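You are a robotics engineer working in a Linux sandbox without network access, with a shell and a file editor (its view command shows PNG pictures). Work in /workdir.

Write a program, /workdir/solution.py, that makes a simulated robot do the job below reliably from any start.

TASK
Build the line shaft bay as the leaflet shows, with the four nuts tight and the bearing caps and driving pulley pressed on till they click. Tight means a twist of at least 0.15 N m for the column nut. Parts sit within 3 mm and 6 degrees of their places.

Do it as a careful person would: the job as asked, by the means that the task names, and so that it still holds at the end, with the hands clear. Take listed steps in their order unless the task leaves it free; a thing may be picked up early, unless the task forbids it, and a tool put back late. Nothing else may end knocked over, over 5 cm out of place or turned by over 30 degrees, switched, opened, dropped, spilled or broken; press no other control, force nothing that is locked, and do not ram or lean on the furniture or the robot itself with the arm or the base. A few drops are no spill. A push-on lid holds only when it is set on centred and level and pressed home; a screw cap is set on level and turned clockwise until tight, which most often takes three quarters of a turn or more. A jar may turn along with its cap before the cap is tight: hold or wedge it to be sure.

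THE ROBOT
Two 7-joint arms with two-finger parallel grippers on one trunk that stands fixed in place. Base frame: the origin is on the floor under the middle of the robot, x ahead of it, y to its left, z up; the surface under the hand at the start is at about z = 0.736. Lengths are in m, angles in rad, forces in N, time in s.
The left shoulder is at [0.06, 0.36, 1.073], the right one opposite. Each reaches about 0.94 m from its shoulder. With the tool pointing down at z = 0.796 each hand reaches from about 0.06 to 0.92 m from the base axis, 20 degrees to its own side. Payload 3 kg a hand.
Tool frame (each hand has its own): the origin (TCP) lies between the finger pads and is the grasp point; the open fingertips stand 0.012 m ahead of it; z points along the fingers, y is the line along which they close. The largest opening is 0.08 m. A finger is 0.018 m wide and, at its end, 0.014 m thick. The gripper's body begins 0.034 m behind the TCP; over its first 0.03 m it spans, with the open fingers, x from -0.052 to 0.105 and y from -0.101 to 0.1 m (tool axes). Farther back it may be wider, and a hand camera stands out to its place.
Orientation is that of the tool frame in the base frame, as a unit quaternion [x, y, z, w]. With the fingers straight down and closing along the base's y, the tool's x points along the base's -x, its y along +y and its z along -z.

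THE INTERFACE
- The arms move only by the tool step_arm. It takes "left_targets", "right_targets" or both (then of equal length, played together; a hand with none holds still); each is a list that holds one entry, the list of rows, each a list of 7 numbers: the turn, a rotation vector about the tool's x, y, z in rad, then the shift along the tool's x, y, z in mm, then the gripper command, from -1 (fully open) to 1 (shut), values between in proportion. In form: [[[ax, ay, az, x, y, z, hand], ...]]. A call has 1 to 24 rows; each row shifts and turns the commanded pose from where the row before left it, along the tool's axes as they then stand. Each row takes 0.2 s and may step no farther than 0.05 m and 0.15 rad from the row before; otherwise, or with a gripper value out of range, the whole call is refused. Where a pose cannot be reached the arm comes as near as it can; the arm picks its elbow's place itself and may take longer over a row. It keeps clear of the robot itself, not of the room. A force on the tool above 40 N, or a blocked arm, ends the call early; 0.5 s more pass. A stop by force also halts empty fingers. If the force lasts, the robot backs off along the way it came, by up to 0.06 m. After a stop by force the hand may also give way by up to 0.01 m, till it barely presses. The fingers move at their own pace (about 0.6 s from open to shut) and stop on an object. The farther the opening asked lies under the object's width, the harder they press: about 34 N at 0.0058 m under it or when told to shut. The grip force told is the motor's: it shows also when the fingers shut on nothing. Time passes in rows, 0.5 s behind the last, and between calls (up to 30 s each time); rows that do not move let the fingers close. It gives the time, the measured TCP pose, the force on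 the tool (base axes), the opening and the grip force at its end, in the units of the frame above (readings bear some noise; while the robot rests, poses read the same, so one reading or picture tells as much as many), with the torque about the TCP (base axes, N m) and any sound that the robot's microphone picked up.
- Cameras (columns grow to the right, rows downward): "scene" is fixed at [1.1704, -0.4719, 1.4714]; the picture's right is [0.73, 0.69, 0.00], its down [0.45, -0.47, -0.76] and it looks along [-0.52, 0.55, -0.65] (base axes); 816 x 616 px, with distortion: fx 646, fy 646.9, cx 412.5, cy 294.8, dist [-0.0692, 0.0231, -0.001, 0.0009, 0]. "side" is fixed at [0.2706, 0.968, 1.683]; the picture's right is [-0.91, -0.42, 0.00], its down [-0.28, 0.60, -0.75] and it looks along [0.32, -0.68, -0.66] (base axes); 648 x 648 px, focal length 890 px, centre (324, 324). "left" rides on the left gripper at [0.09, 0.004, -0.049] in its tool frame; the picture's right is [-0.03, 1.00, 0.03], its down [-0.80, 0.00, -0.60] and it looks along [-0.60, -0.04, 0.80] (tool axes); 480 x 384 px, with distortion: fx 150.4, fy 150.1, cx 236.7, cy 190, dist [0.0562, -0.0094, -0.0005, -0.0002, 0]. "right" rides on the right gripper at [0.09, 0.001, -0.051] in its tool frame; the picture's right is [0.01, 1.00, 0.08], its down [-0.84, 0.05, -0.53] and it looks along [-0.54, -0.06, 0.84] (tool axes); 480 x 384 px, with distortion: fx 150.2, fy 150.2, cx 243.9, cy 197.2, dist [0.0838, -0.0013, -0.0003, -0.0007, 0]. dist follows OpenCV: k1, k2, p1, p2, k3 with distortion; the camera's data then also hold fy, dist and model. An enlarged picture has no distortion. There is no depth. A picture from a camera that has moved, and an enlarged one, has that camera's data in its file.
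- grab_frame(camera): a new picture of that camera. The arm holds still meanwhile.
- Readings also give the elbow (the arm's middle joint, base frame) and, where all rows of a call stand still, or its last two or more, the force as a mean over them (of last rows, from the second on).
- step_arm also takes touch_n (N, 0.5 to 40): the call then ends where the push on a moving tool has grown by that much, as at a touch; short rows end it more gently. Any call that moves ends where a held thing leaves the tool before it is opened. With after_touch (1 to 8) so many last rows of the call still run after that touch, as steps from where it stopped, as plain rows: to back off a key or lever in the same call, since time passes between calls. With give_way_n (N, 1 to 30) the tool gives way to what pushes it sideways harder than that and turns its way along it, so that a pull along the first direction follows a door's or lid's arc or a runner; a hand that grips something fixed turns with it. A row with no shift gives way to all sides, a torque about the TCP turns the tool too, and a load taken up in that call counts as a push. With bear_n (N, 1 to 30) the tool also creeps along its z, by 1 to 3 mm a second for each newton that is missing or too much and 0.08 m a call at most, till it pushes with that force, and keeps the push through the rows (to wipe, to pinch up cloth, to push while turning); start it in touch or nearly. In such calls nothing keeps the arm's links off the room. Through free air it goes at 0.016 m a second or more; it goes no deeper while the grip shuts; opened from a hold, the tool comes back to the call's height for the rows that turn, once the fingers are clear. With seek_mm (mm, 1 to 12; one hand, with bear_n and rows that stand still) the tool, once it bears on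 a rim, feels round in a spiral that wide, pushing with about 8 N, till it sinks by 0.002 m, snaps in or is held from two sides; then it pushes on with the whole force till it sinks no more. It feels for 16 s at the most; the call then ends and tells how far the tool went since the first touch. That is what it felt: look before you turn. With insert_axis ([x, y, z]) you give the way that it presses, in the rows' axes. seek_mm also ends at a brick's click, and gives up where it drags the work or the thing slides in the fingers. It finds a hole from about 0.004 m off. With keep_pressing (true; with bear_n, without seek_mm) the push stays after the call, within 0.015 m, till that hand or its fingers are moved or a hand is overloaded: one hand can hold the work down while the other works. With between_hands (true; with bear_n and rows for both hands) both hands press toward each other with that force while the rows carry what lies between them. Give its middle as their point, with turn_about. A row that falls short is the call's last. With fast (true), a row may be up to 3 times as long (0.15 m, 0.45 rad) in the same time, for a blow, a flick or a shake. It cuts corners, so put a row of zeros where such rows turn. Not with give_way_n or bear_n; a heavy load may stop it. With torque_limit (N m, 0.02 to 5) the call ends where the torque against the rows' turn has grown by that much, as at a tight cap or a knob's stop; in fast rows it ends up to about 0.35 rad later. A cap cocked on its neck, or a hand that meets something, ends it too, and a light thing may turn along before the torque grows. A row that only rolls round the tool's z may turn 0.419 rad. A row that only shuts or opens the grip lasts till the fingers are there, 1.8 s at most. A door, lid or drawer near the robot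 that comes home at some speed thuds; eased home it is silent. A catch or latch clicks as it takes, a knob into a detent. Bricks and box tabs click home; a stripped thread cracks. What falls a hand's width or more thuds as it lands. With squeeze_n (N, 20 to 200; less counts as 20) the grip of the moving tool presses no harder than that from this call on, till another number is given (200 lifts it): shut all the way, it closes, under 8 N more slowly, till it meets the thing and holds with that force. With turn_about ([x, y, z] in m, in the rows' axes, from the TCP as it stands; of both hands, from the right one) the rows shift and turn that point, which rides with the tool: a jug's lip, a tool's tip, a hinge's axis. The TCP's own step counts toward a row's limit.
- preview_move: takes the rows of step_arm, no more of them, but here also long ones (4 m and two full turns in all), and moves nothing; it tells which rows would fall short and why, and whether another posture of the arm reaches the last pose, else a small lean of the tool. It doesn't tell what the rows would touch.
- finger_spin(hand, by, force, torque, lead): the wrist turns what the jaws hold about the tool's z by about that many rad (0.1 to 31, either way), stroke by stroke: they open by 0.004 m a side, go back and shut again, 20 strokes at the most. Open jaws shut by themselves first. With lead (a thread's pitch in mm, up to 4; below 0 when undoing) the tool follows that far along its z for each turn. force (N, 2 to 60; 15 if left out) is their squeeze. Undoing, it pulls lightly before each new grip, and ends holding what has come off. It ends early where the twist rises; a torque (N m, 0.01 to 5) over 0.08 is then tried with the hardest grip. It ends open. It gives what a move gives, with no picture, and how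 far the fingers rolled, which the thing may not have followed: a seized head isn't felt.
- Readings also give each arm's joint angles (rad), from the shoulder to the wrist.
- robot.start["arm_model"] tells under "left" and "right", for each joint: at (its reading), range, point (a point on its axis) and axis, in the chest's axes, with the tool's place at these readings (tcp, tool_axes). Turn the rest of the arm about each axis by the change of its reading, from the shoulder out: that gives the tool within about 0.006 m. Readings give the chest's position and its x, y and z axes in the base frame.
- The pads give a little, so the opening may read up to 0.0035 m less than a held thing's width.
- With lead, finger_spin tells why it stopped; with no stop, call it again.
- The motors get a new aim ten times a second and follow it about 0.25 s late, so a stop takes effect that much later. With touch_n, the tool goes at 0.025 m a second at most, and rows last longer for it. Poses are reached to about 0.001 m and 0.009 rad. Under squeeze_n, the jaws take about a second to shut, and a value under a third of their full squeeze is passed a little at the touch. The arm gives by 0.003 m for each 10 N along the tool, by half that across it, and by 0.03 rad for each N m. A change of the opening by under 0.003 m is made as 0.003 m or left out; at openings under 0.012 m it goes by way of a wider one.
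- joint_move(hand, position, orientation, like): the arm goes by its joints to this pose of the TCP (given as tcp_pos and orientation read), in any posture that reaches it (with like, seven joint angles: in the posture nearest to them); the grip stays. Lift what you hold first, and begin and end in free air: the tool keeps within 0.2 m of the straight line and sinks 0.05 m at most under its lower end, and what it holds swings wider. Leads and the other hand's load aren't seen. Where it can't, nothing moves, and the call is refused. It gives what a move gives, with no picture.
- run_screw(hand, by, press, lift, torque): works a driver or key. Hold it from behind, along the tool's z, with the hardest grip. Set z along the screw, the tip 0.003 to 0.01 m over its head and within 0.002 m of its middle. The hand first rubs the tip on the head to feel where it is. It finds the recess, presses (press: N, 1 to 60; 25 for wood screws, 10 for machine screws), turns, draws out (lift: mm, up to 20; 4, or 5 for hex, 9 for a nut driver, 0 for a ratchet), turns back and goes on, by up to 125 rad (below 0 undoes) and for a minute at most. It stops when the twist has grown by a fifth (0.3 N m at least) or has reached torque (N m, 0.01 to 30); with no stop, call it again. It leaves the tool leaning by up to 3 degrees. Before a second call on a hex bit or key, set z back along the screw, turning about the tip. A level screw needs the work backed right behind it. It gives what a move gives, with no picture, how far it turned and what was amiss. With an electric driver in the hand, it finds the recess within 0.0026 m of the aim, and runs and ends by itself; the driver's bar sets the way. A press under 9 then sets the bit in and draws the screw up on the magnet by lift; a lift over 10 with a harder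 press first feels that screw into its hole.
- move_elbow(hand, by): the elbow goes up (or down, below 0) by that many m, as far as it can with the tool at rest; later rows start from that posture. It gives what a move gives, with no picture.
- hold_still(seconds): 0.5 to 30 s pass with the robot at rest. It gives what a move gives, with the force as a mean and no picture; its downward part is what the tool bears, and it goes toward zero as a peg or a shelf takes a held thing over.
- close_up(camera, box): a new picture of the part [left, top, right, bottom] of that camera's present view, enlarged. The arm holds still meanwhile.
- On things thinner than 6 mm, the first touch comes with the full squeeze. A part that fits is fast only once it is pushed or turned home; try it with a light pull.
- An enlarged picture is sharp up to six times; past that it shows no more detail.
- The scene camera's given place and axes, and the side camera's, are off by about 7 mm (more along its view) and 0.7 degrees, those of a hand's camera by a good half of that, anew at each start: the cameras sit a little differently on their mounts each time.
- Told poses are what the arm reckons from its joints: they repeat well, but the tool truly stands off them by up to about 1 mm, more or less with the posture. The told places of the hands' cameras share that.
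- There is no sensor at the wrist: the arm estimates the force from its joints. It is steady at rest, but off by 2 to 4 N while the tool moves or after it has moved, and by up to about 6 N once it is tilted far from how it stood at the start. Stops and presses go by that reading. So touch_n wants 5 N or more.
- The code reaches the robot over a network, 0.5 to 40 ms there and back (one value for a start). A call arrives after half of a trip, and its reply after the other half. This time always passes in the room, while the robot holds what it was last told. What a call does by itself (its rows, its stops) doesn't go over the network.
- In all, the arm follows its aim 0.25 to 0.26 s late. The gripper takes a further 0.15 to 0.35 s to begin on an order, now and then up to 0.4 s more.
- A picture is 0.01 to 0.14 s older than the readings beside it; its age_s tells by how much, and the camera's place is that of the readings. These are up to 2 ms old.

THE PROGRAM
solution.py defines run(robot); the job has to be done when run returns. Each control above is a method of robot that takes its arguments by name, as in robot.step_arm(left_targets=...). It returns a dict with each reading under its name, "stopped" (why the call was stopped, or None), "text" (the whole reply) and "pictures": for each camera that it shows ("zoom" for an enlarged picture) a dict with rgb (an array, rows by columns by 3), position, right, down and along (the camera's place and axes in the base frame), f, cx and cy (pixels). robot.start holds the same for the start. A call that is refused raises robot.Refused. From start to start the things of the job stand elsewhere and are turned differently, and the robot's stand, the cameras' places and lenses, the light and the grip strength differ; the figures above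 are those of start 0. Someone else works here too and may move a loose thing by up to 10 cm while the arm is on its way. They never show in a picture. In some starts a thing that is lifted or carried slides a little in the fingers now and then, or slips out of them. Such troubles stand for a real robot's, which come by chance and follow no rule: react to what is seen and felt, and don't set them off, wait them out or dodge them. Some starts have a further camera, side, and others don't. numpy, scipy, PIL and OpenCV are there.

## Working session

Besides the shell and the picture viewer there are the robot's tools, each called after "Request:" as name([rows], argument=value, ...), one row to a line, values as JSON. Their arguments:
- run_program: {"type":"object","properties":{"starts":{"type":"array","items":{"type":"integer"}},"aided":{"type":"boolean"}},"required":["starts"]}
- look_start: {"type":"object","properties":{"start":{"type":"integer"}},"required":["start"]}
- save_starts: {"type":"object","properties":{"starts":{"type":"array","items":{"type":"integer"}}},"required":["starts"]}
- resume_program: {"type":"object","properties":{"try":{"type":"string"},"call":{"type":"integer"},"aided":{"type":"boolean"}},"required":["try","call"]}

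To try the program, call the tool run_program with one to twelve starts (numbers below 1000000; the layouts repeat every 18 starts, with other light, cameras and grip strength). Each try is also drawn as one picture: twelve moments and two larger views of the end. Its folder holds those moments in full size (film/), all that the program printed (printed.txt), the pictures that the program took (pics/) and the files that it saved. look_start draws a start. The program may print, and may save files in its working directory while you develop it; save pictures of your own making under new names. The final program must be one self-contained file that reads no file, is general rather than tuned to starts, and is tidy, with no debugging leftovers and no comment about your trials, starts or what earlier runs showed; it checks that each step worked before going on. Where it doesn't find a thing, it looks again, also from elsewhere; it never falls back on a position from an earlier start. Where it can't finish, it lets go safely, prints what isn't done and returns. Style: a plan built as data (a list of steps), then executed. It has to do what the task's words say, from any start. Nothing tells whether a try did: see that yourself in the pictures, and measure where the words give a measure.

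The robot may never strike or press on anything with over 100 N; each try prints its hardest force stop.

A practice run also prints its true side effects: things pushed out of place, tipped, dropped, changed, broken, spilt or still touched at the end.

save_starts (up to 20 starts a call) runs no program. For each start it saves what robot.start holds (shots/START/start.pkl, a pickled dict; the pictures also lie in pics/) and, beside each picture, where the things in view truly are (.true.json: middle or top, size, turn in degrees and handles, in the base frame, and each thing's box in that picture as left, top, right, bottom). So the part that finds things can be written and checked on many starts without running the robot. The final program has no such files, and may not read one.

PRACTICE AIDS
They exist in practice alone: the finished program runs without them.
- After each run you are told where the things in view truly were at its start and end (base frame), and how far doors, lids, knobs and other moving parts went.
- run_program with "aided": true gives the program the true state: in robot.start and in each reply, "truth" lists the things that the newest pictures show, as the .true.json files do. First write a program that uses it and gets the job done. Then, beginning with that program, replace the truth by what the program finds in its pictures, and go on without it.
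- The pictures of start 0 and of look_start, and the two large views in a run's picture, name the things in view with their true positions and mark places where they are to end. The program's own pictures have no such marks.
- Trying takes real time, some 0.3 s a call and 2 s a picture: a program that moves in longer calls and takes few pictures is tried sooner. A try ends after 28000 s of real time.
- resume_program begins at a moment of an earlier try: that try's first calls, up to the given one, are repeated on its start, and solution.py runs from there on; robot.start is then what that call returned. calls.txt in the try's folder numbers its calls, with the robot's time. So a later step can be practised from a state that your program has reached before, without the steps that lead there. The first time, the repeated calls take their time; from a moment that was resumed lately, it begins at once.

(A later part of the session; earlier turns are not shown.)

```bash
cd /workdir && cat src/10_geometry.py src/20_shapes.py
```

```text
"""Build the line shaft bay as its leaflet shows.

The hand cameras are calibrated against the finger pads and the bay floor. Every part is then found by
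fitting a model of its edges to enlarged pictures: on the table, in the fingers and in its place.
PLAN, at the end of the file, lists the steps. Lengths are in mm and angles in degrees throughout.
"""
import contextlib
import copy
import itertools
from dataclasses import dataclass

import cv2
import numpy as np
from scipy.spatial import ConvexHull
from scipy.spatial.transform import Rotation


class Trouble(Exception):
    """A move or a step did not come out as it should."""


# ---------------------------------------------------------------- poses (4 x 4 matrices)

def frame(axes, origin):
    pose = np.eye(4)
    pose[:3, :3], pose[:3, 3] = axes, origin
    return pose


def shift(x=0.0, y=0.0, z=0.0):
    return frame(np.eye(3), (x, y, z))


def turn(x=0.0, y=0.0, z=0.0):
    return frame(cv2.Rodrigues(np.radians([x, y, z], dtype=float))[0], (0, 0, 0))


def nudge(six):
    """A shift (the first three numbers) and a turn (the last three) in one pose."""
    return shift(*six[:3]) @ turn(*six[3:6])


def level(x, y, z, yaw):
    return shift(x, y, z) @ turn(z=yaw)


def spun(pose, yaw, point):
    """The pose, turned about the vertical through a point."""
    return level(*point, yaw) @ shift(*-point) @ pose


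def inverse(pose):
    return frame(pose[:3, :3].T, -pose[:3, :3].T @ pose[:3, 3])


def apply(pose, points):
    return np.asarray(points, float) @ pose[:3, :3].T + pose[:3, 3]


def wrap(angle, period=360.0):
    return (angle + period / 2) % period - period / 2


def bearing_of(vector):
    return np.degrees(np.arctan2(vector[..., 1], vector[..., 0]))


def tilt_of(pose):
    return np.degrees(np.arccos(np.clip(pose[..., 2, 2], -1, 1)))


def turn_between(a, b):
    """The rotation vector that turns pose a into pose b, in a's axes."""
    return Rotation.from_matrix(a[:3, :3].T @ b[:3, :3]).as_rotvec(degrees=True)


def distance(a, b):
    return np.linalg.norm((a - b)[..., :3, 3], axis=-1)


def angle_between(a, b):
    return np.linalg.norm(turn_between(a, b))


def blend(a, b, share):
    axes = a[:3, :3] @ turn(*turn_between(a, b) * share)[:3, :3]
    return frame(axes, a[:3, 3] + (b[:3, 3] - a[:3, 3]) * share)


DOWN = turn(y=180)


def hand_pose(point, yaw, lean=0.0):
    """The tool at a point. At yaw 0 its camera is on the robot's side; lean tips the fingers away from it."""
    return level(*point, yaw) @ DOWN @ turn(y=-lean)


def hand_yaw(pose):
    return wrap(bearing_of(pose[..., :3, 1]) - 90)


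# ---------------------------------------------------------------- shapes

def box(x0, x1, y0, y1, z0, z1):
    return np.array(list(itertools.product((x0, x1), (y0, y1), (z0, z1))), float)


def slab(width, length, z0, z1, x=0.0, y=0.0):
    return box(x - width / 2, x + width / 2, y - length / 2, y + length / 2, z0, z1)


def circle(diameter, at, axis=2, y=0.0):
    angles = np.arange(36) * np.pi / 18
    points = np.c_[np.cos(angles) * diameter / 2, np.sin(angles) * diameter / 2, np.full(36, float(at))]
    return np.roll(points, axis - 2, axis=1) + (0, y, 0)


def turned(*profile, axis=2, y=0.0):
    """A convex body of revolution, from pairs of a diameter and a place along the axis."""
    return np.vstack([circle(diameter, at, axis, y) for diameter, at in profile])


def rod(diameter, start, end, axis=2, y=0.0):
    return turned((diameter, start), (diameter, end), axis=axis, y=y)


def rectangle(width, length, z, x=0.0, y=0.0):
    return slab(width, length, z, z, x, y)[[0, 4, 6, 2]]


class Shape:
    """A union of convex solids, with marks (a closed line and the normal of its face) drawn on them."""

    def __init__(self, solids, marks=(), step=1.5, creases=True):
        self.solids, self.planes, lines, skin = solids, [], [], []
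        for corners in solids:
            hull = ConvexHull(corners)
            self.planes.append(np.unique(hull.equations.round(5), axis=0))
            for i, others in enumerate(hull.neighbors):
                for j in others[others > i]:
                    n1, n2 = hull.equations[i, :3], hull.equations[j, :3]
                    if n1 @ n2 < 0.9999:
                        a, b = corners[np.intersect1d(hull.simplices[i], hull.simplices[j])]
                        lines.append((a, b, n1, n2, creases and n1 @ n2 < 0.8))
                skin.append(self._cover(*corners[hull.simplices[i]], 2 * step))
        for outline, normal in marks:
            lines += [(a, b, normal, normal, True) for a, b in zip(outline, np.roll(outline, 1, axis=0))]
        samples = []
        for a, b, n1, n2, crease in lines:
            length = np.linalg.norm(b - a)
            count = max(1, int(length / step))
            samples += [np.r_[a + (b - a) * (k + 0.5) / count, (b - a) / length, n1, n2, crease, min(1, length / step)]
                        for k in range(count)]
        self.samples = np.array(samples)
        points = np.vstack(skin or [self.samples[:, :3]])
        self.cloud = points[np.unique((points / (2 * step)).round(), axis=0, return_index=True)[1]]
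        self.low, self.high = points.min(0), points.max(0)
        self.corners = box(*np.c_[self.low, self.high].ravel())
        self.middle = (self.low + self.high) / 2

    @staticmethod
    def _cover(a, b, c, step):
        count = int(max(np.linalg.norm(b - a), np.linalg.norm(c - a), np.linalg.norm(c - b)) / step) + 1
        u, v = np.mgrid[:count + 1, :count + 1].reshape(2, -1)
        keep = u + v <= count
        return a + np.outer(u[keep] / count, b - a) + np.outer(v[keep] / count, c - a)

    def hides(self, points, eye, margin=-0.15):
        """For each point, whether this shape stands between it and the eye."""
        hidden = np.zeros(len(points), bool)
        for planes in self.planes:
            outside = points @ planes[:, :3].T + planes[:, 3] - margin
            rate = (eye - points) @ planes[:, :3].T + 1e-9
            cross = -outside / rate
            enter = np.where(rate < 0, cross, 0).max(1)
            leave = np.where(rate > 0, cross, 1).min(1)
            hidden |= np.maximum(enter, 0) < np.minimum(leave, 1)
        return hidden

    def edges(self, eye):
        """Points, directions and weights of the edges that an eye sees."""
        s = self.samples
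        first = ((eye - s[:, :3]) * s[:, 6:9]).sum(1) > 0
        second = ((eye - s[:, :3]) * s[:, 9:12]).sum(1) > 0
        s = s[(first != second) | (first & (s[:, 12] > 0))]
        s = s[~self.hides(s[:, :3], eye)]
        return s[:, :3], s[:, 3:6], s[:, 13]


UP = np.array([0.0, 0.0, 1.0])
ALONG = np.array([1.0, 0.0, 0.0])
SIDES = (-1, 1)

# Places in the bay floor's frame: x runs along the shaft towards the pulley, y away from the robot.
FRAME_X, STUD_Y = 75.0, 55.0
DECK_Z, CAPITAL_Z, GIRDER_TOP_Z, SHAFT_Z, CHEEK_Z = 20.0, 124.6, 141.0, 157.6, 163.5
SHAFT_X, PULLEY_X = 12.7, 96.0
SHAFT_SEAT = shift(SHAFT_X, 0, SHAFT_Z)
SOCKETS = [(x * FRAME_X, y * STUD_Y) for y in (1, -1) for x in SIDES]


def socket_walls(x, y):
    wall = np.array([(u, v, z) for u in (-17.6, 17.6)
                     for v, z in ((14.4, 20), (17.6, 20), (14.4, 29.2), (17.6, 29.2), (16.6, 30.5))])
    return [apply(level(x, y, 0, yaw), wall) for yaw in (0, 90, 180, 270)]


WALLS = [wall for socket in SOCKETS for wall in socket_walls(*socket)]
FLOOR = Shape([slab(249.4, 175.4, 0, 19.2)], step=3)
DECK = Shape(WALLS, [(rectangle(239.2, 167.8, 19.5), UP)], step=2, creases=False)
COLUMN = Shape([slab(27.9, 27.9, 0, 13.6), turned((24, 13), (24, 16.6), (16, 20.5)), turned((16.9, 15), (14.8, 101)),
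                turned((14, 90), (22, 99.9)), slab(23.7, 23.7, 99.8, 104.1), turned((5.8, 103), (5.8, 132), (3.6, 133.6))])
STUD = Shape([turned((5.8, 122), (5.8, 132), (3.6, 133.6))], step=0.7)
GIRDER = Shape([slab(23.7, 145.8, 0, 16), slab(23.5, 38.8, 16, 22.6)],
               [(circle(7.9, 16, y=side * STUD_Y), UP) for side in SIDES], step=2)
NUT = Shape([rod(23.9, 4.2, 15.6), rod(16, 0, 4.2)], [(circle(6.8, 15.6), UP), (circle(6.8, 0), -UP)])
BEARING = Shape([slab(16, 32, 0, 10.5)]
                + [np.vstack([box(-8, 8, side * 5.5, side * 16, 10.5, 19.5), box(-8, 8, side * 7.3, side * 16, 21, 21.8)])
                   for side in SIDES]
                + [turned((4, 21.8), (4, 27.8), (2, 29.3), y=side * 11.2) for side in SIDES], step=1.2)
CAP = Shape([slab(15.8, 32.9, 0, 11.7), turned((11, 15.8), (11, 21.8), (8, 23.3), (3, 24))],
            [(circle(5.1, 11.7, y=side * 11.2), UP) for side in SIDES], step=1.2)
SHAFT = Shape([turned((8, -105), (9.9, -103.9), (9.9, 103.9), (8, 105), axis=0)]
              + [rod(17.8, x, x + 4, axis=0) for x in (-77.7, 48.3, 82.7)]
              + [rod(*size, axis=0) for size in ((41.7, -60.3, -49.1), (34, -49.1, -38.1), (25.8, -38.1, -27.6),
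                                                 (31.9, 5.5, 33.1))], step=2)
PULLEY = Shape([rod(51.9, -8.7, 8.7, axis=0)],
               [(circle(diameter, side * 8.7, axis=0), side * ALONG) for diameter in (46.1, 19.3) for side in SIDES],
               step=2)
CRADLE = Shape([box(-105, 78, -24, 24, -32.5, -26.5)] + [slab(16, 34, -26.5, 4, x) for x in (-88, 65)], step=3)
RACK = Shape([slab(36, 58, -30, -18)], step=3)
BUILT_BAY = Shape([slab(184, 156, 20, 165), box(-97, 122, -22, 22, 145, 190)], step=4)
LEAFLET_LEAN = turn(x=60)
LEAFLET = Shape([apply(LEAFLET_LEAN, box(-205, 205, 0, 299, -2, 0))],
                [(apply(LEAFLET_LEAN, rectangle(95, 69, 0, 100.5, 45.5)), LEAFLET_LEAN[:3, 2])], step=5)


def gripper_boxes(gap):
    """The hand as boxes (x0, x1, y0, y1, z0, z1) in the tool frame: pads, fingers, body, camera, wrist."""
    half = gap / 2
    return np.array([(-9, 9, half, half + 14, -6, 12), (-9, 9, -half - 14, -half, -6, 12),
                     (-11, 11, half + 5, half + 27, -34, -8), (-11, 11, -half - 27, -half - 5, -34, -8),
                     (-33, 33, -101, 101, -105, -34), (-52, -33, -20, 20, -90, -45),
                     (33, 110, -20, 20, -85, -35), (-60, 60, -60, 60, -280, -105)], float)


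def pad_shape(gap):
    """The edges of the finger pads that the hand's own camera sees sharply."""
    lines = np.array([((8.7, 2, 10.3), (8.7, 6.5, 10.3)), ((-8.7, 1.5, -5), (-8.7, 6.5, -5)),
                      ((8.7, 9.43, -4.5), (8.7, 9.43, 9.5)), ((7.7, 8.04, -5.3), (-7.7, 8.04, -5.3))])
    return Shape([], [((line + (0, gap / 2, 0)) * (1, side, 1), ALONG) for line in lines for side in SIDES], step=1)
```

```bash
cd /workdir && cat src/30_vision.py src/35_chart.py
```

```text
# ---------------------------------------------------------------- pictures and edge fitting

class View:
    """An enlarged picture of a hand camera, with where the hand stood for it."""

    def __init__(self, picture, arm):
        self.arm, self.tool, self.gap = arm, arm.pose, arm.gap
        self.held = [(arm.held.shape, arm.pose @ arm.grasp)] if arm.held else []
        self.told = camera_pose(picture)
        self.focal, self.centre = picture["f"], np.array([picture["cx"], picture["cy"]])
        self.rgb = cv2.GaussianBlur(picture["rgb"].astype(np.float32), (0, 0), 0.8)
        self.size = np.array(self.rgb.shape[1::-1])

    @property
    def pose(self):
        return self.told @ nudge(self.arm.camera_error)

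    def project(self, points):
        """Pixels of points that are given in the camera's frame."""
        return points[..., :2] / np.maximum(points[..., 2:], 1) * self.focal + self.centre

    def pixels(self, points):
        return self.project(apply(inverse(self.pose), points))

    def inside(self, pixels, border=3):
        return ((pixels > border) & (pixels < self.size - 1 - border)).all(-1)

    def behind_hand(self, points, margin=0.3):
        """For points in the base frame, whether the fingers or the hand's body hide them."""
        to_tool = inverse(self.tool)
        start, eye = apply(to_tool, points)[:, None], apply(to_tool, self.pose[:3, 3])
        boxes = gripper_boxes(self.gap)[:5]
        rate = eye - start + 1e-9
        a, b = (boxes[:, 0::2] - margin - start) / rate, (boxes[:, 1::2] + margin - start) / rate
        return (np.maximum(np.minimum(a, b).max(2), 0) < np.minimum(np.maximum(a, b).min(2), 1)).any(1)

    def channel(self, shape):
        """The picture in which a shape's edges show best."""
        if shape is not DECK:
            return self.rgb
        rgb = self.rgb / self.arm.white * self.arm.white.mean()
        return np.clip((rgb[..., :1] - rgb[..., 2:]) / (rgb.sum(2, keepdims=True) + 30) * 600, 30, 150).repeat(3, 2)

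    def edges(self, shape, pose, others=(), of_hand=False):
        """The edge points of a shape (in its own frame) that show here, with pixels, normals and weights."""
        eye = self.pose[:3, 3]
        points, directions, weights = shape.edges(apply(inverse(pose), eye))
        world = apply(pose, points)
        keep = self.inside(self.pixels(world))
        if not of_hand:
            keep &= ~self.behind_hand(world)
        for other, other_pose in [*others, *(held for held in self.held if held[0] is not shape)]:
            to_other = inverse(other_pose)
            keep[keep] = ~other.hides(apply(to_other, world[keep]), apply(to_other, eye))
        pixels = self.pixels(world[keep])
        along = self.pixels(apply(pose, points[keep] + 0.1 * directions[keep])) - pixels
        normals = along[:, ::-1] * (1, -1) / (np.linalg.norm(along, axis=1, keepdims=True) + 1e-9)
        return points[keep], pixels, normals, weights[keep]


def camera_pose(picture):
    axes = Rotation.from_matrix(np.array([picture["right"], picture["down"], picture["along"]]).T).as_matrix()
    return frame(axes, np.array(picture["position"]) * 1000)


def sample(image, pixels):
    pixels = pixels.astype(np.float32)
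    return cv2.remap(image, pixels[..., 0], pixels[..., 1], cv2.INTER_LINEAR, borderMode=cv2.BORDER_REPLICATE)


def nearest_edges(image, pixels, normals, reach):
    """How far along each normal the likeliest edge lies, and how clear it is (0 to 1)."""
    steps = np.arange(-int(reach) - 2, int(reach) + 3)
    across = pixels[:, None] + normals[:, None] * steps[:, None]
    along = normals[:, None, ::-1] * (1, -1)
    profile = sum(sample(image, across + along * k) for k in range(-2, 3)) / 5
    slope = np.linalg.norm(profile[:, 2:] - profile[:, :-2], axis=2) / 2
    inner = slope[:, 1:-1]
    peaks = (inner >= slope[:, :-2]) & (inner > slope[:, 2:]) & (inner > 1.2)
    best = (peaks * inner / (inner + 6) * np.exp(-(steps[2:-2] / reach) ** 2)).argmax(1)
    rows = np.arange(len(best))
    a, b, c = (slope[rows, best + k] for k in range(3))
    offsets = steps[2:-2][best] + np.clip((a - c) / (2 * np.minimum(a - 2 * b + c, -1e-6)), -0.5, 0.5)
    return offsets, peaks[rows, best] * b * b / (b * b + 9)


@dataclass
class Sight:
    """One shape in one view; place(x) gives the camera's pose and the shape's for the unknowns x."""
    view: View
    shape: Shape
    place: object
    others: list = ()
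    of_hand: bool = False


def adjust(sights, spread, reaches):
    """Fit unknowns (zero, give or take spread) so that the model edges meet those of the pictures.

    Returns the unknowns, the share of the edges that were met, and the length of edge in view.
    """
    spread = np.asarray(spread, float)
    free = np.flatnonzero(spread)
    x, met, length = np.zeros(len(spread)), 0.0, 0.0
    images = [sight.view.channel(sight.shape) for sight in sights]
    for reach in reaches:
        slopes, offsets, clearness, weights, tolerances = [], [], [], [], []
        for sight, image in zip(sights, images):
            view = sight.view
            camera, pose = sight.place(x)
            points, pixels, normals, weight = view.edges(sight.shape, view.pose @ inverse(camera) @ pose,
                                                         sight.others, sight.of_hand)
            if len(points) < 4:
                continue
            scale = view.focal / np.median(apply(inverse(camera) @ pose, points)[:, 2])
            offset, clear = nearest_edges(image, pixels, normals, np.clip(reach * scale, 2, 40))
            columns = []
            for k in free:
                camera, pose = sight.place(x + 0.01 * (np.arange(len(x)) == k))
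                columns.append(((view.project(apply(inverse(camera) @ pose, points)) - pixels) * normals).sum(1) / 0.01)
            slopes.append(np.array(columns).T)
            offsets.append(offset)
            clearness.append(clear)
            weights.append(weight)
            tolerances.append(np.full((len(points), 2), (max(0.5, reach * scale / 4), max(1.0, 0.3 * scale))))
        if not slopes:
            return x, 0.0, 0.0
        slope, offset, clear, weight, tolerance = map(np.concatenate, (slopes, offsets, clearness, weights, tolerances))
        prior, step = 1 / spread[free] ** 2, np.zeros(len(free))
        for _ in range(6):
            trust = 0.1 * weight * clear / tolerance[:, 0] ** 2 / (1 + ((offset - slope @ step) / tolerance[:, 0]) ** 2)
            step = np.linalg.solve((slope.T * trust) @ slope + np.diag(prior), (slope.T * trust) @ offset - prior * x[free])
        x[free] += step
        length = weight.sum()
        met = (weight * clear * (np.abs(offset - slope @ step) < tolerance[:, 1])).sum() / length
    return x, met, length


FINE = (1.5, 1.0, 0.7, 0.5, 0.5)
WIDE = (5, 4, 3, 2) + FINE


def fit(shape, pose, views, spread, others=(), reaches=FINE, axes=None):
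    """Refine a shape's pose by shifts and turns in the frame `axes`; returns it with the share of edges met."""
    axes = shift(*pose[:3, 3]) if axes is None else axes
    local = inverse(axes) @ pose

    def placer(camera):
        return lambda x: (camera, axes @ nudge(x) @ local)

    x, met, length = adjust([Sight(view, shape, placer(view.pose), others) for view in views], spread, reaches)
    return axes @ nudge(x) @ local, met * min(1, length / 25)


def edge_maps(image, blur):
    """How clear an edge there is at each pixel, for each of eight directions."""
    image = cv2.GaussianBlur(image, (0, 0), max(0.5, 0.25 * blur))
    dx, dy = cv2.Sobel(image, -1, 1, 0, scale=1 / 8), cv2.Sobel(image, -1, 0, 1, scale=1 / 8)
    maps = []
    for angle in np.arange(8) * np.pi / 8:
        slope = np.linalg.norm(dx * np.cos(angle) + dy * np.sin(angle), axis=2)
        slope = np.maximum(slope - 0.7 * np.linalg.norm(dy * np.cos(angle) - dx * np.sin(angle), axis=2), 0)
        maps.append(cv2.GaussianBlur(slope / (slope + 4), (0, 0), max(0.5, 0.4 * blur)))
    return np.pad(np.array(maps), ((0, 0), (1, 1), (1, 1)))


def search(shape, poses, views, span, step=1.0, others=(), plane=np.eye(3)[:2], keep=3, of_hand=False):
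    """Try the poses, each shifted up to span along the plane's two directions; returns the best few."""
    anchor = apply(poses[0], shape.middle)
    maps = [edge_maps(view.channel(shape), step * view.focal / np.linalg.norm(anchor - view.pose[:3, 3]))
            for view in views]
    ticks = np.arange(-span, span + step / 2, step)
    shifts = np.array(list(itertools.product(ticks, ticks))) @ plane
    found = []
    for pose in poses:
        scores, total = np.zeros(len(shifts)), 1.0
        for view, clearness in zip(views, maps):
            points, _, normals, weights = view.edges(shape, pose, others, of_hand)
            thin = slice(None, None, 1 + len(points) // 160)
            bins = (np.arctan2(normals[thin, 1], normals[thin, 0]) * 8 / np.pi).round().astype(int) % 8
            to_camera = inverse(view.pose)
            pixels = view.project(apply(to_camera @ pose, points[thin]) + (shifts @ to_camera[:3, :3].T)[:, None])
            pixels = np.clip(pixels.round().astype(int) + 1, 0, view.size + 1)
            scores += clearness[bins, pixels[..., 1], pixels[..., 0]] @ weights[thin]
            total += weights[thin].sum()
        found.append((scores.max() / total, shift(*shifts[scores.argmax()]) @ pose))
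    return [pose for _, pose in sorted(found, key=lambda entry: -entry[0])[:keep]]


def best_fit(shape, poses, views, span, spread, others=(), step=1.0, **options):
    """Search round the poses in the last view, refine the best finds in all views and return the best."""
    finds = search(shape, poses, views[-1:], span, step, others, **options)
    reaches = (2 * step, 1.5 * step) + FINE
    return max((fit(shape, pose, views, spread, others, reaches) for pose in finds), key=lambda found: found[1])


def calibrate(arm, pad_views, floor_views=(), floor=np.eye(4), reaches=FINE):
    """Correct where the camera sits on the hand; returns the floor's pose and the share of edges met."""
    error = arm.camera_error.copy()

    def placer(view, place):
        return lambda x: (view.told @ nudge(error + x[:6]), place(view, x))

    sights = [Sight(view, pad_shape(view.gap), placer(view, lambda view, x: view.tool), of_hand=True)
              for view in pad_views]
    sights += [Sight(view, DECK, placer(view, lambda view, x: floor @ nudge(x[6:]))) for view in floor_views]
    x, met, _ = adjust(sights, (2, 2, 3, 0.5, 0.5, 0.5, 8, 8, 8, 0, 0, 2), reaches)
    arm.camera_error = error + x[:6]
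    return floor @ nudge(x[6:]), met


def calibrate_on_pads(arm, views):
    """A first place for the camera, from two pictures of the open pads and two of the half-shut ones."""
    view, trials = views[0], []
    eye = view.pose[:3, 3]
    ray = (view.tool[:3, 3] - eye) / np.linalg.norm(view.tool[:3, 3] - eye)
    across = np.array([view.tool[:3, 1], np.cross(ray, view.tool[:3, 1])])
    depths = [shift(*ray * depth) @ view.tool for depth in np.arange(-18, 19, 1.5)]
    for pose in search(pad_shape(view.gap), depths, views[:2], 12, 0.6, plane=across, of_hand=True):
        arm.camera_error = np.r_[view.told[:3, :3].T @ (view.tool - pose)[:3, 3], 0, 0, 0]
        trials.append((calibrate(arm, views)[1], arm.camera_error))
    met, arm.camera_error = max(trials, key=lambda trial: trial[0])
    return met


# ---------------------------------------------------------------- colours and the chart of the table

CELL = 4.0
CELLS = np.stack(np.meshgrid(np.arange(340, 1160, CELL), np.arange(-820, 820, CELL), indexing="ij"), -1)


def table_white(view, table):
    """The colour of the table's cloth in this view."""
    points = np.array([(x, y, table) for x in range(580, 900, 10) for y in range(-500, 500, 10)], float)
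    pixels = view.pixels(points)
    colours = sample(view.rgb, pixels[view.inside(pixels) & ~view.behind_hand(points, 3)][None])[0]
    return np.median(colours[colours.min(1) >= np.percentile(colours.min(1), 65)], axis=0)


def colour_masks(view):
    """Which pixels have which of the kit's colours, judged against the table's white."""
    rgb = view.rgb / view.arm.white
    value = rgb.max(2)
    pale = (value - rgb.min(2)) < 0.2 * value
    bright = np.percentile(value[pale], 80) if pale.mean() > 0.05 else 1.0
    hue, saturation, value = cv2.split(cv2.cvtColor((rgb / bright).astype(np.float32), cv2.COLOR_RGB2HSV))
    return {"green": (hue > 75) & (hue < 175) & (saturation > 0.2),
            "blue": (hue > 180) & (hue < 250) & (saturation > 0.25),
            "warm": ((hue < 70) | (hue > 330)) & (saturation > 0.2),
            "black": (value < 0.45) & (saturation < 0.4),
            "any": (saturation > 0.17) | (value < 0.45)}


def grown(cells, margin):
    """A mask of cells, widened by a margin (or narrowed, if that is below zero)."""
    if margin < 0:
        return ~grown(~cells, -margin)
    return cv2.distanceTransform((~cells).astype(np.uint8), cv2.DIST_L2, 5) * CELL <= margin


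def largest(cells):
    """The largest connected group of the cells."""
    labels = cv2.connectedComponents(cells.astype(np.uint8))[1]
    return cells & (labels == np.bincount(labels[cells], minlength=1).argmax())


def covered(clouds):
    """The cells under the convex outlines of the clouds."""
    cells = np.zeros(CELLS.shape[:2], np.uint8)
    for cloud in clouds:
        indices = ((cloud[:, 1::-1] - CELLS[0, 0, ::-1]) / CELL).round().astype(np.int32)
        cv2.fillConvexPoly(cells, cv2.convexHull(indices), 1)
    return cells > 0


def silhouettes(view, things):
    """The pixels that the things cover."""
    mask = np.zeros(view.rgb.shape[:2], np.uint8)
    for thing in things:
        for solid in thing.shape.solids:
            pixels = np.clip(view.pixels(apply(thing.pose, solid)), -5000, 5000)
            cv2.fillConvexPoly(mask, cv2.convexHull(pixels.round().astype(np.int32)), 1)
    return cv2.dilate(mask, np.ones((5, 5), np.uint8)) > 0


def chart(view, mask, heights):
    """The cells of the table over which the view shows the mask at all of these heights."""
    found = np.ones(CELLS.shape[:2], bool)
    for z in heights:
        points = np.dstack([CELLS, np.full(CELLS.shape[:2], z)])
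        pixels = view.pixels(points)
        found &= view.inside(pixels) & (sample(mask.astype(np.float32), pixels) > 0.5)
        found[found] = ~view.behind_hand(points[found], 3)
    return found


def patches(cells, shortest, longest):
    """The middles of the connected groups of cells whose length lies in a range, the largest first."""
    count, labels = cv2.connectedComponents(cells.astype(np.uint8))
    groups = sorted((CELLS[labels == label].astype(np.float32) for label in range(1, count)), key=len, reverse=True)
    outlines = [cv2.minAreaRect(group) for group in groups if len(group) > 4]
    return [np.array(centre) for centre, sides, _ in outlines if shortest <= max(sides) + CELL <= longest]
```

```bash
cd /workdir && cat src/40_arm.py
```

```text
# ---------------------------------------------------------------- the arms

OPEN, SHUT = 80.0, 0.0
UPPER_ARM, FOREARM, WRIST_OFFSET, HAND_LENGTH = 326.6, 392.8, 88.0, 207.0


class Arm:
    """One arm with its gripper and its camera."""

    def __init__(self, rig, side):
        self.rig, self.side = rig, side
        self.sign = 1 if side == "left" else -1
        start = rig.robot.start
        self.shoulder = 1000 * (np.array(start["chest position"]) + start["arm_model"][side]["point"][0])
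        self.posture = self.reading("joint angles")
        self.lens = start["pictures"][side]
        self.mount = inverse(self.pose) @ camera_pose(self.lens)
        self.camera_error = np.zeros(6)
        self.white = np.ones(3, np.float32)
        self.opening = OPEN
        self.settled, self.busy = True, False
        self.held, self.width, self.span = None, 0.0, 0.0
        self.grasp = None       # the held part's pose in the tool frame
        self.errand = ()        # where it was taken and where it is to go

    # readings

    def reading(self, name):
        return self.rig.readings[f"{self.side}_{name}"]

    @property
    def pose(self):
        return frame(Rotation.from_quat(self.reading("orientation")).as_matrix(), 1000 * np.array(self.reading("tcp_pos")))

    @property
    def gap(self):
        return 1000 * self.reading("finger_gap")

    @property
    def force(self):
        return np.array(self.reading("contact_force"))

    @property
    def twist(self):
        return self.reading("moment")[2]

    @property
    def grips_part(self):
        return abs(self.gap - self.width + 1) < 3

    @property
    def contorted(self):
        """Whether the upper arm has rolled far, which takes the shoulder towards its stop."""
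        return abs(self.reading("joint angles")[2]) > 1

    # reach, for one pose or a stack of them

    def to_wrist(self, pose):
        """The line from the shoulder to the wrist."""
        along = pose[..., :3, 2]
        flange = pose[..., :3, 3] - HAND_LENGTH * along - self.shoulder
        across = flange - along * (flange * along).sum(-1, keepdims=True)
        return flange - WRIST_OFFSET * across / np.linalg.norm(across, axis=-1, keepdims=True)

    def slack(self, pose):
        """How much farther the arm could stretch."""
        return UPPER_ARM + FOREARM - np.linalg.norm(self.to_wrist(pose), axis=-1)

    def outward(self, point):
        return bearing_of(point - self.shoulder)

    def roll(self, pose):
        """The last joint's angle, about; it runs from -209 to 119 degrees."""
        return wrap(self.sign * (hand_yaw(pose) - bearing_of(self.to_wrist(pose))) + 45) - 45

    def bends(self, pose):
        """How far the tool is bent down from the line of the forearm, and how far aside."""
        x, y, z = np.moveaxis(self.to_wrist(pose), -1, 0)
        u, v, w = np.moveaxis(pose[..., :3, 2], -1, 0)
        flat, length = np.hypot(x, y), np.sqrt(x * x + y * y + z * z)
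        elbow = np.arccos(np.clip((length ** 2 + FOREARM ** 2 - UPPER_ARM ** 2) / (2 * length * FOREARM), -1, 1))
        forearm = np.arctan2(-z, flat) + elbow + np.radians(12)
        down, aside = -w * np.cos(forearm) - (u * x + v * y) / flat * np.sin(forearm), (v * x - u * y) / flat
        return np.degrees(np.arcsin(np.clip([down, abs(aside)], -1, 1)))

    def reaches(self, pose, slack=6):
        (down, aside), roll = self.bends(pose), self.roll(pose)
        return ((self.slack(pose) >= slack) & (down > -12) & (aside - 200 < roll) & (roll < 108 - aside)
                & (self.sign * pose[..., 1, 3] > -260))

    def drawn_in(self, pose, slack=4):
        """The pose, brought towards the shoulder as far as is needed to reach it."""
        for _ in range(6):
            lack = slack - self.slack(pose)
            if lack < 0.05:
                break
            pose = turn(z=self.outward(pose[:3, 3])) @ shift(-lack) @ turn(z=-self.outward(pose[:3, 3])) @ pose
        return pose

    # moves

    def rows(self, poses, step):
        """Rows that lead from where the tool is through the poses; None gives a row that stands still."""
        rows, here, grip = [], self.pose, 1 - self.opening / 40
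        for pose in poses:
            if pose is None:
                rows.append([0, 0, 0, 0, 0, 0, grip])
                continue
            only_rolls = np.allclose(here[:, 2:], pose[:, 2:], atol=1e-7)
            count = int(np.ceil(max(distance(here, pose) / step, angle_between(here, pose) / (23 if only_rolls else 8), 0.01)))
            stops = [blend(here, pose, k / count) for k in range(count + 1)]
            for a, b in zip(stops, stops[1:]):
                rows.append([*np.radians(turn_between(a, b)), *apply(inverse(a), b[:3, 3]), grip])
            here = pose
        return [[round(float(value), 6) for value in row] for row in rows]

    def move(self, *poses, step=40.0, opening=None, **options):
        """Set the fingers, if asked, and go straight through the poses; returns why the arm stopped early, or None."""
        if opening is not None:
            self.opening, poses = float(np.clip(opening, SHUT, OPEN)), (None, *poses)
        rows = self.rows(poses, step)
        self.settled = False
        for first in range(0, len(rows), 24):
            stopped = self.rig.call("step_arm", **{f"{self.side}_targets": [rows[first:first + 24]]}, **options)["stopped"]
            if self.held and not self.grips_part:
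                raise Trouble(f"the {self.held.kind.name} slipped out of the fingers")
            if stopped:
                break
        return stopped

    def glide(self, *poses, **options):
        """A move in which nothing is to be touched."""
        stopped = self.move(*poses, **options)
        if stopped:
            raise Trouble(f"the {self.side} arm was stopped: {stopped}")

    def bear_down(self, force, **options):
        """Press straight down with a force, however the hand leans."""
        self.move(None, None, None, bear_n=force, insert_axis=[float(value) for value in -self.pose[2, :3]], **options)

    def sweep(self, start, goal, via=()):
        """Poses from start to goal, by way of some points, that turn the wrist the way round that its range allows."""
        yaw = hand_yaw(start)
        swing = (self.sign * (self.roll(goal) - self.roll(start))
                 + wrap(bearing_of(self.to_wrist(goal)) - bearing_of(self.to_wrist(start))))
        first, last = turn(z=-yaw) @ start, turn(z=-yaw - swing) @ goal
        corners = np.vstack([start[:3, 3], *via, goal[:3, 3]])
        run = np.r_[0, np.linalg.norm(np.diff(corners, axis=0), axis=1).cumsum()]
        count = int(max(run[-1] / 36, (abs(swing) + angle_between(first, last)) / 7.5)) + 2
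        return [self.drawn_in(frame((turn(z=yaw + swing * share) @ blend(first, last, share))[:3, :3],
                                    [np.interp(share * run[-1], run, values) for values in corners.T]))
                for share in np.linspace(0, 1, count)]

    def expect(self, pose, within):
        if distance(self.pose, pose) > within or angle_between(self.pose, pose) > within:
            raise Trouble(f"the {self.side} arm fell short of its aim")

    def arrive(self, pose):
        """Go to a pose nearby and take out most of what the joints' friction leaves over."""
        self.glide(pose, step=15)
        for _ in range(2):
            if np.linalg.norm((self.pose - pose)[:3, 3] * (1, 1, 0.5)) > 0.8:
                self.glide(blend(self.pose, pose, 0.7))
        self.expect(pose, 3.5)

    def straighten(self):
        """Bring the arm back to its usual posture, if there is a way."""
        with contextlib.suppress(Trouble):
            self.rig.call("joint_move", hand=self.side, position=list(self.reading("tcp_pos")),
                          orientation=list(self.reading("orientation")), like=list(self.posture))

    def settle(self):
        if not self.settled:
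            self.rig.call("hold_still", seconds=0.5)
            self.settled = True

    # pictures

    def camera_at(self, pose):
        return pose @ self.mount @ nudge(self.camera_error)

    def raw_pixels(self, points, pose):
        lens = self.lens
        local = apply(inverse(self.camera_at(pose)), points)
        local[:, 2] = np.maximum(local[:, 2], 0.4 * np.linalg.norm(local[:, :2], axis=1))
        matrix = np.array([[lens["f"], 0, lens["cx"]], [0, lens.get("fy", lens["f"]), lens["cy"]], [0, 0, 1]], float)
        bend = np.array(lens.get("dist", np.zeros(5)), float)
        return cv2.projectPoints(local[:, None], np.zeros(3), np.zeros(3), matrix, bend)[0][:, 0]

    def look(self, points=None):
        """An enlarged picture that just holds the points, or the whole view."""
        self.settle()
        size = np.array(self.lens["rgb"].shape[1::-1])
        low, high = np.zeros(2), size
        if points is not None:
            pixels = np.clip(self.raw_pixels(points, self.pose), 0, size)
            half = size / 2 * np.clip((1.1 * np.ptp(pixels, axis=0) / size).max(), 1 / 6, 1)
            centre = np.clip((pixels.min(0) + pixels.max(0)) / 2, half, size - half)
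            low, high = centre - half, centre + half
        reply = self.rig.call("close_up", camera=self.side, box=[int(round(value)) for value in (*low, *high)])
        return View(reply["pictures"]["zoom"], self)


class Rig:
    """The robot, its latest readings and the sounds heard so far."""

    def __init__(self, robot):
        self.robot, self.readings, self.sounds = robot, dict(robot.start), []
        self.arms = [Arm(self, "left"), Arm(self, "right")]

    def call(self, control, **arguments):
        try:
            reply = getattr(self.robot, control)(**arguments)
        except self.robot.Refused as refusal:
            raise Trouble(f"{control} was refused: {refusal}") from refusal
        self.readings.update(reply)
        if reply.get("heard"):
            self.sounds.append(str(reply["heard"]))
        return reply

    def close_in(self, step):
        """Shift the left hand by a short step and, at the same time, the right one against it."""
        targets = {}
        for arm in self.arms:
            arm.settled = False
            targets[f"{arm.side}_targets"] = [arm.rows([shift(*arm.sign * step) @ arm.pose], 40)]
        self.call("step_arm", **targets)

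    def pinch(self, axis):
        """The force with which the hands press towards each other along an axis."""
        return sum(-arm.sign * arm.force for arm in self.arms) @ axis / 2

    @property
    def clicked(self):
        return any("snap" in sound or "click" in sound for sound in self.sounds)
```

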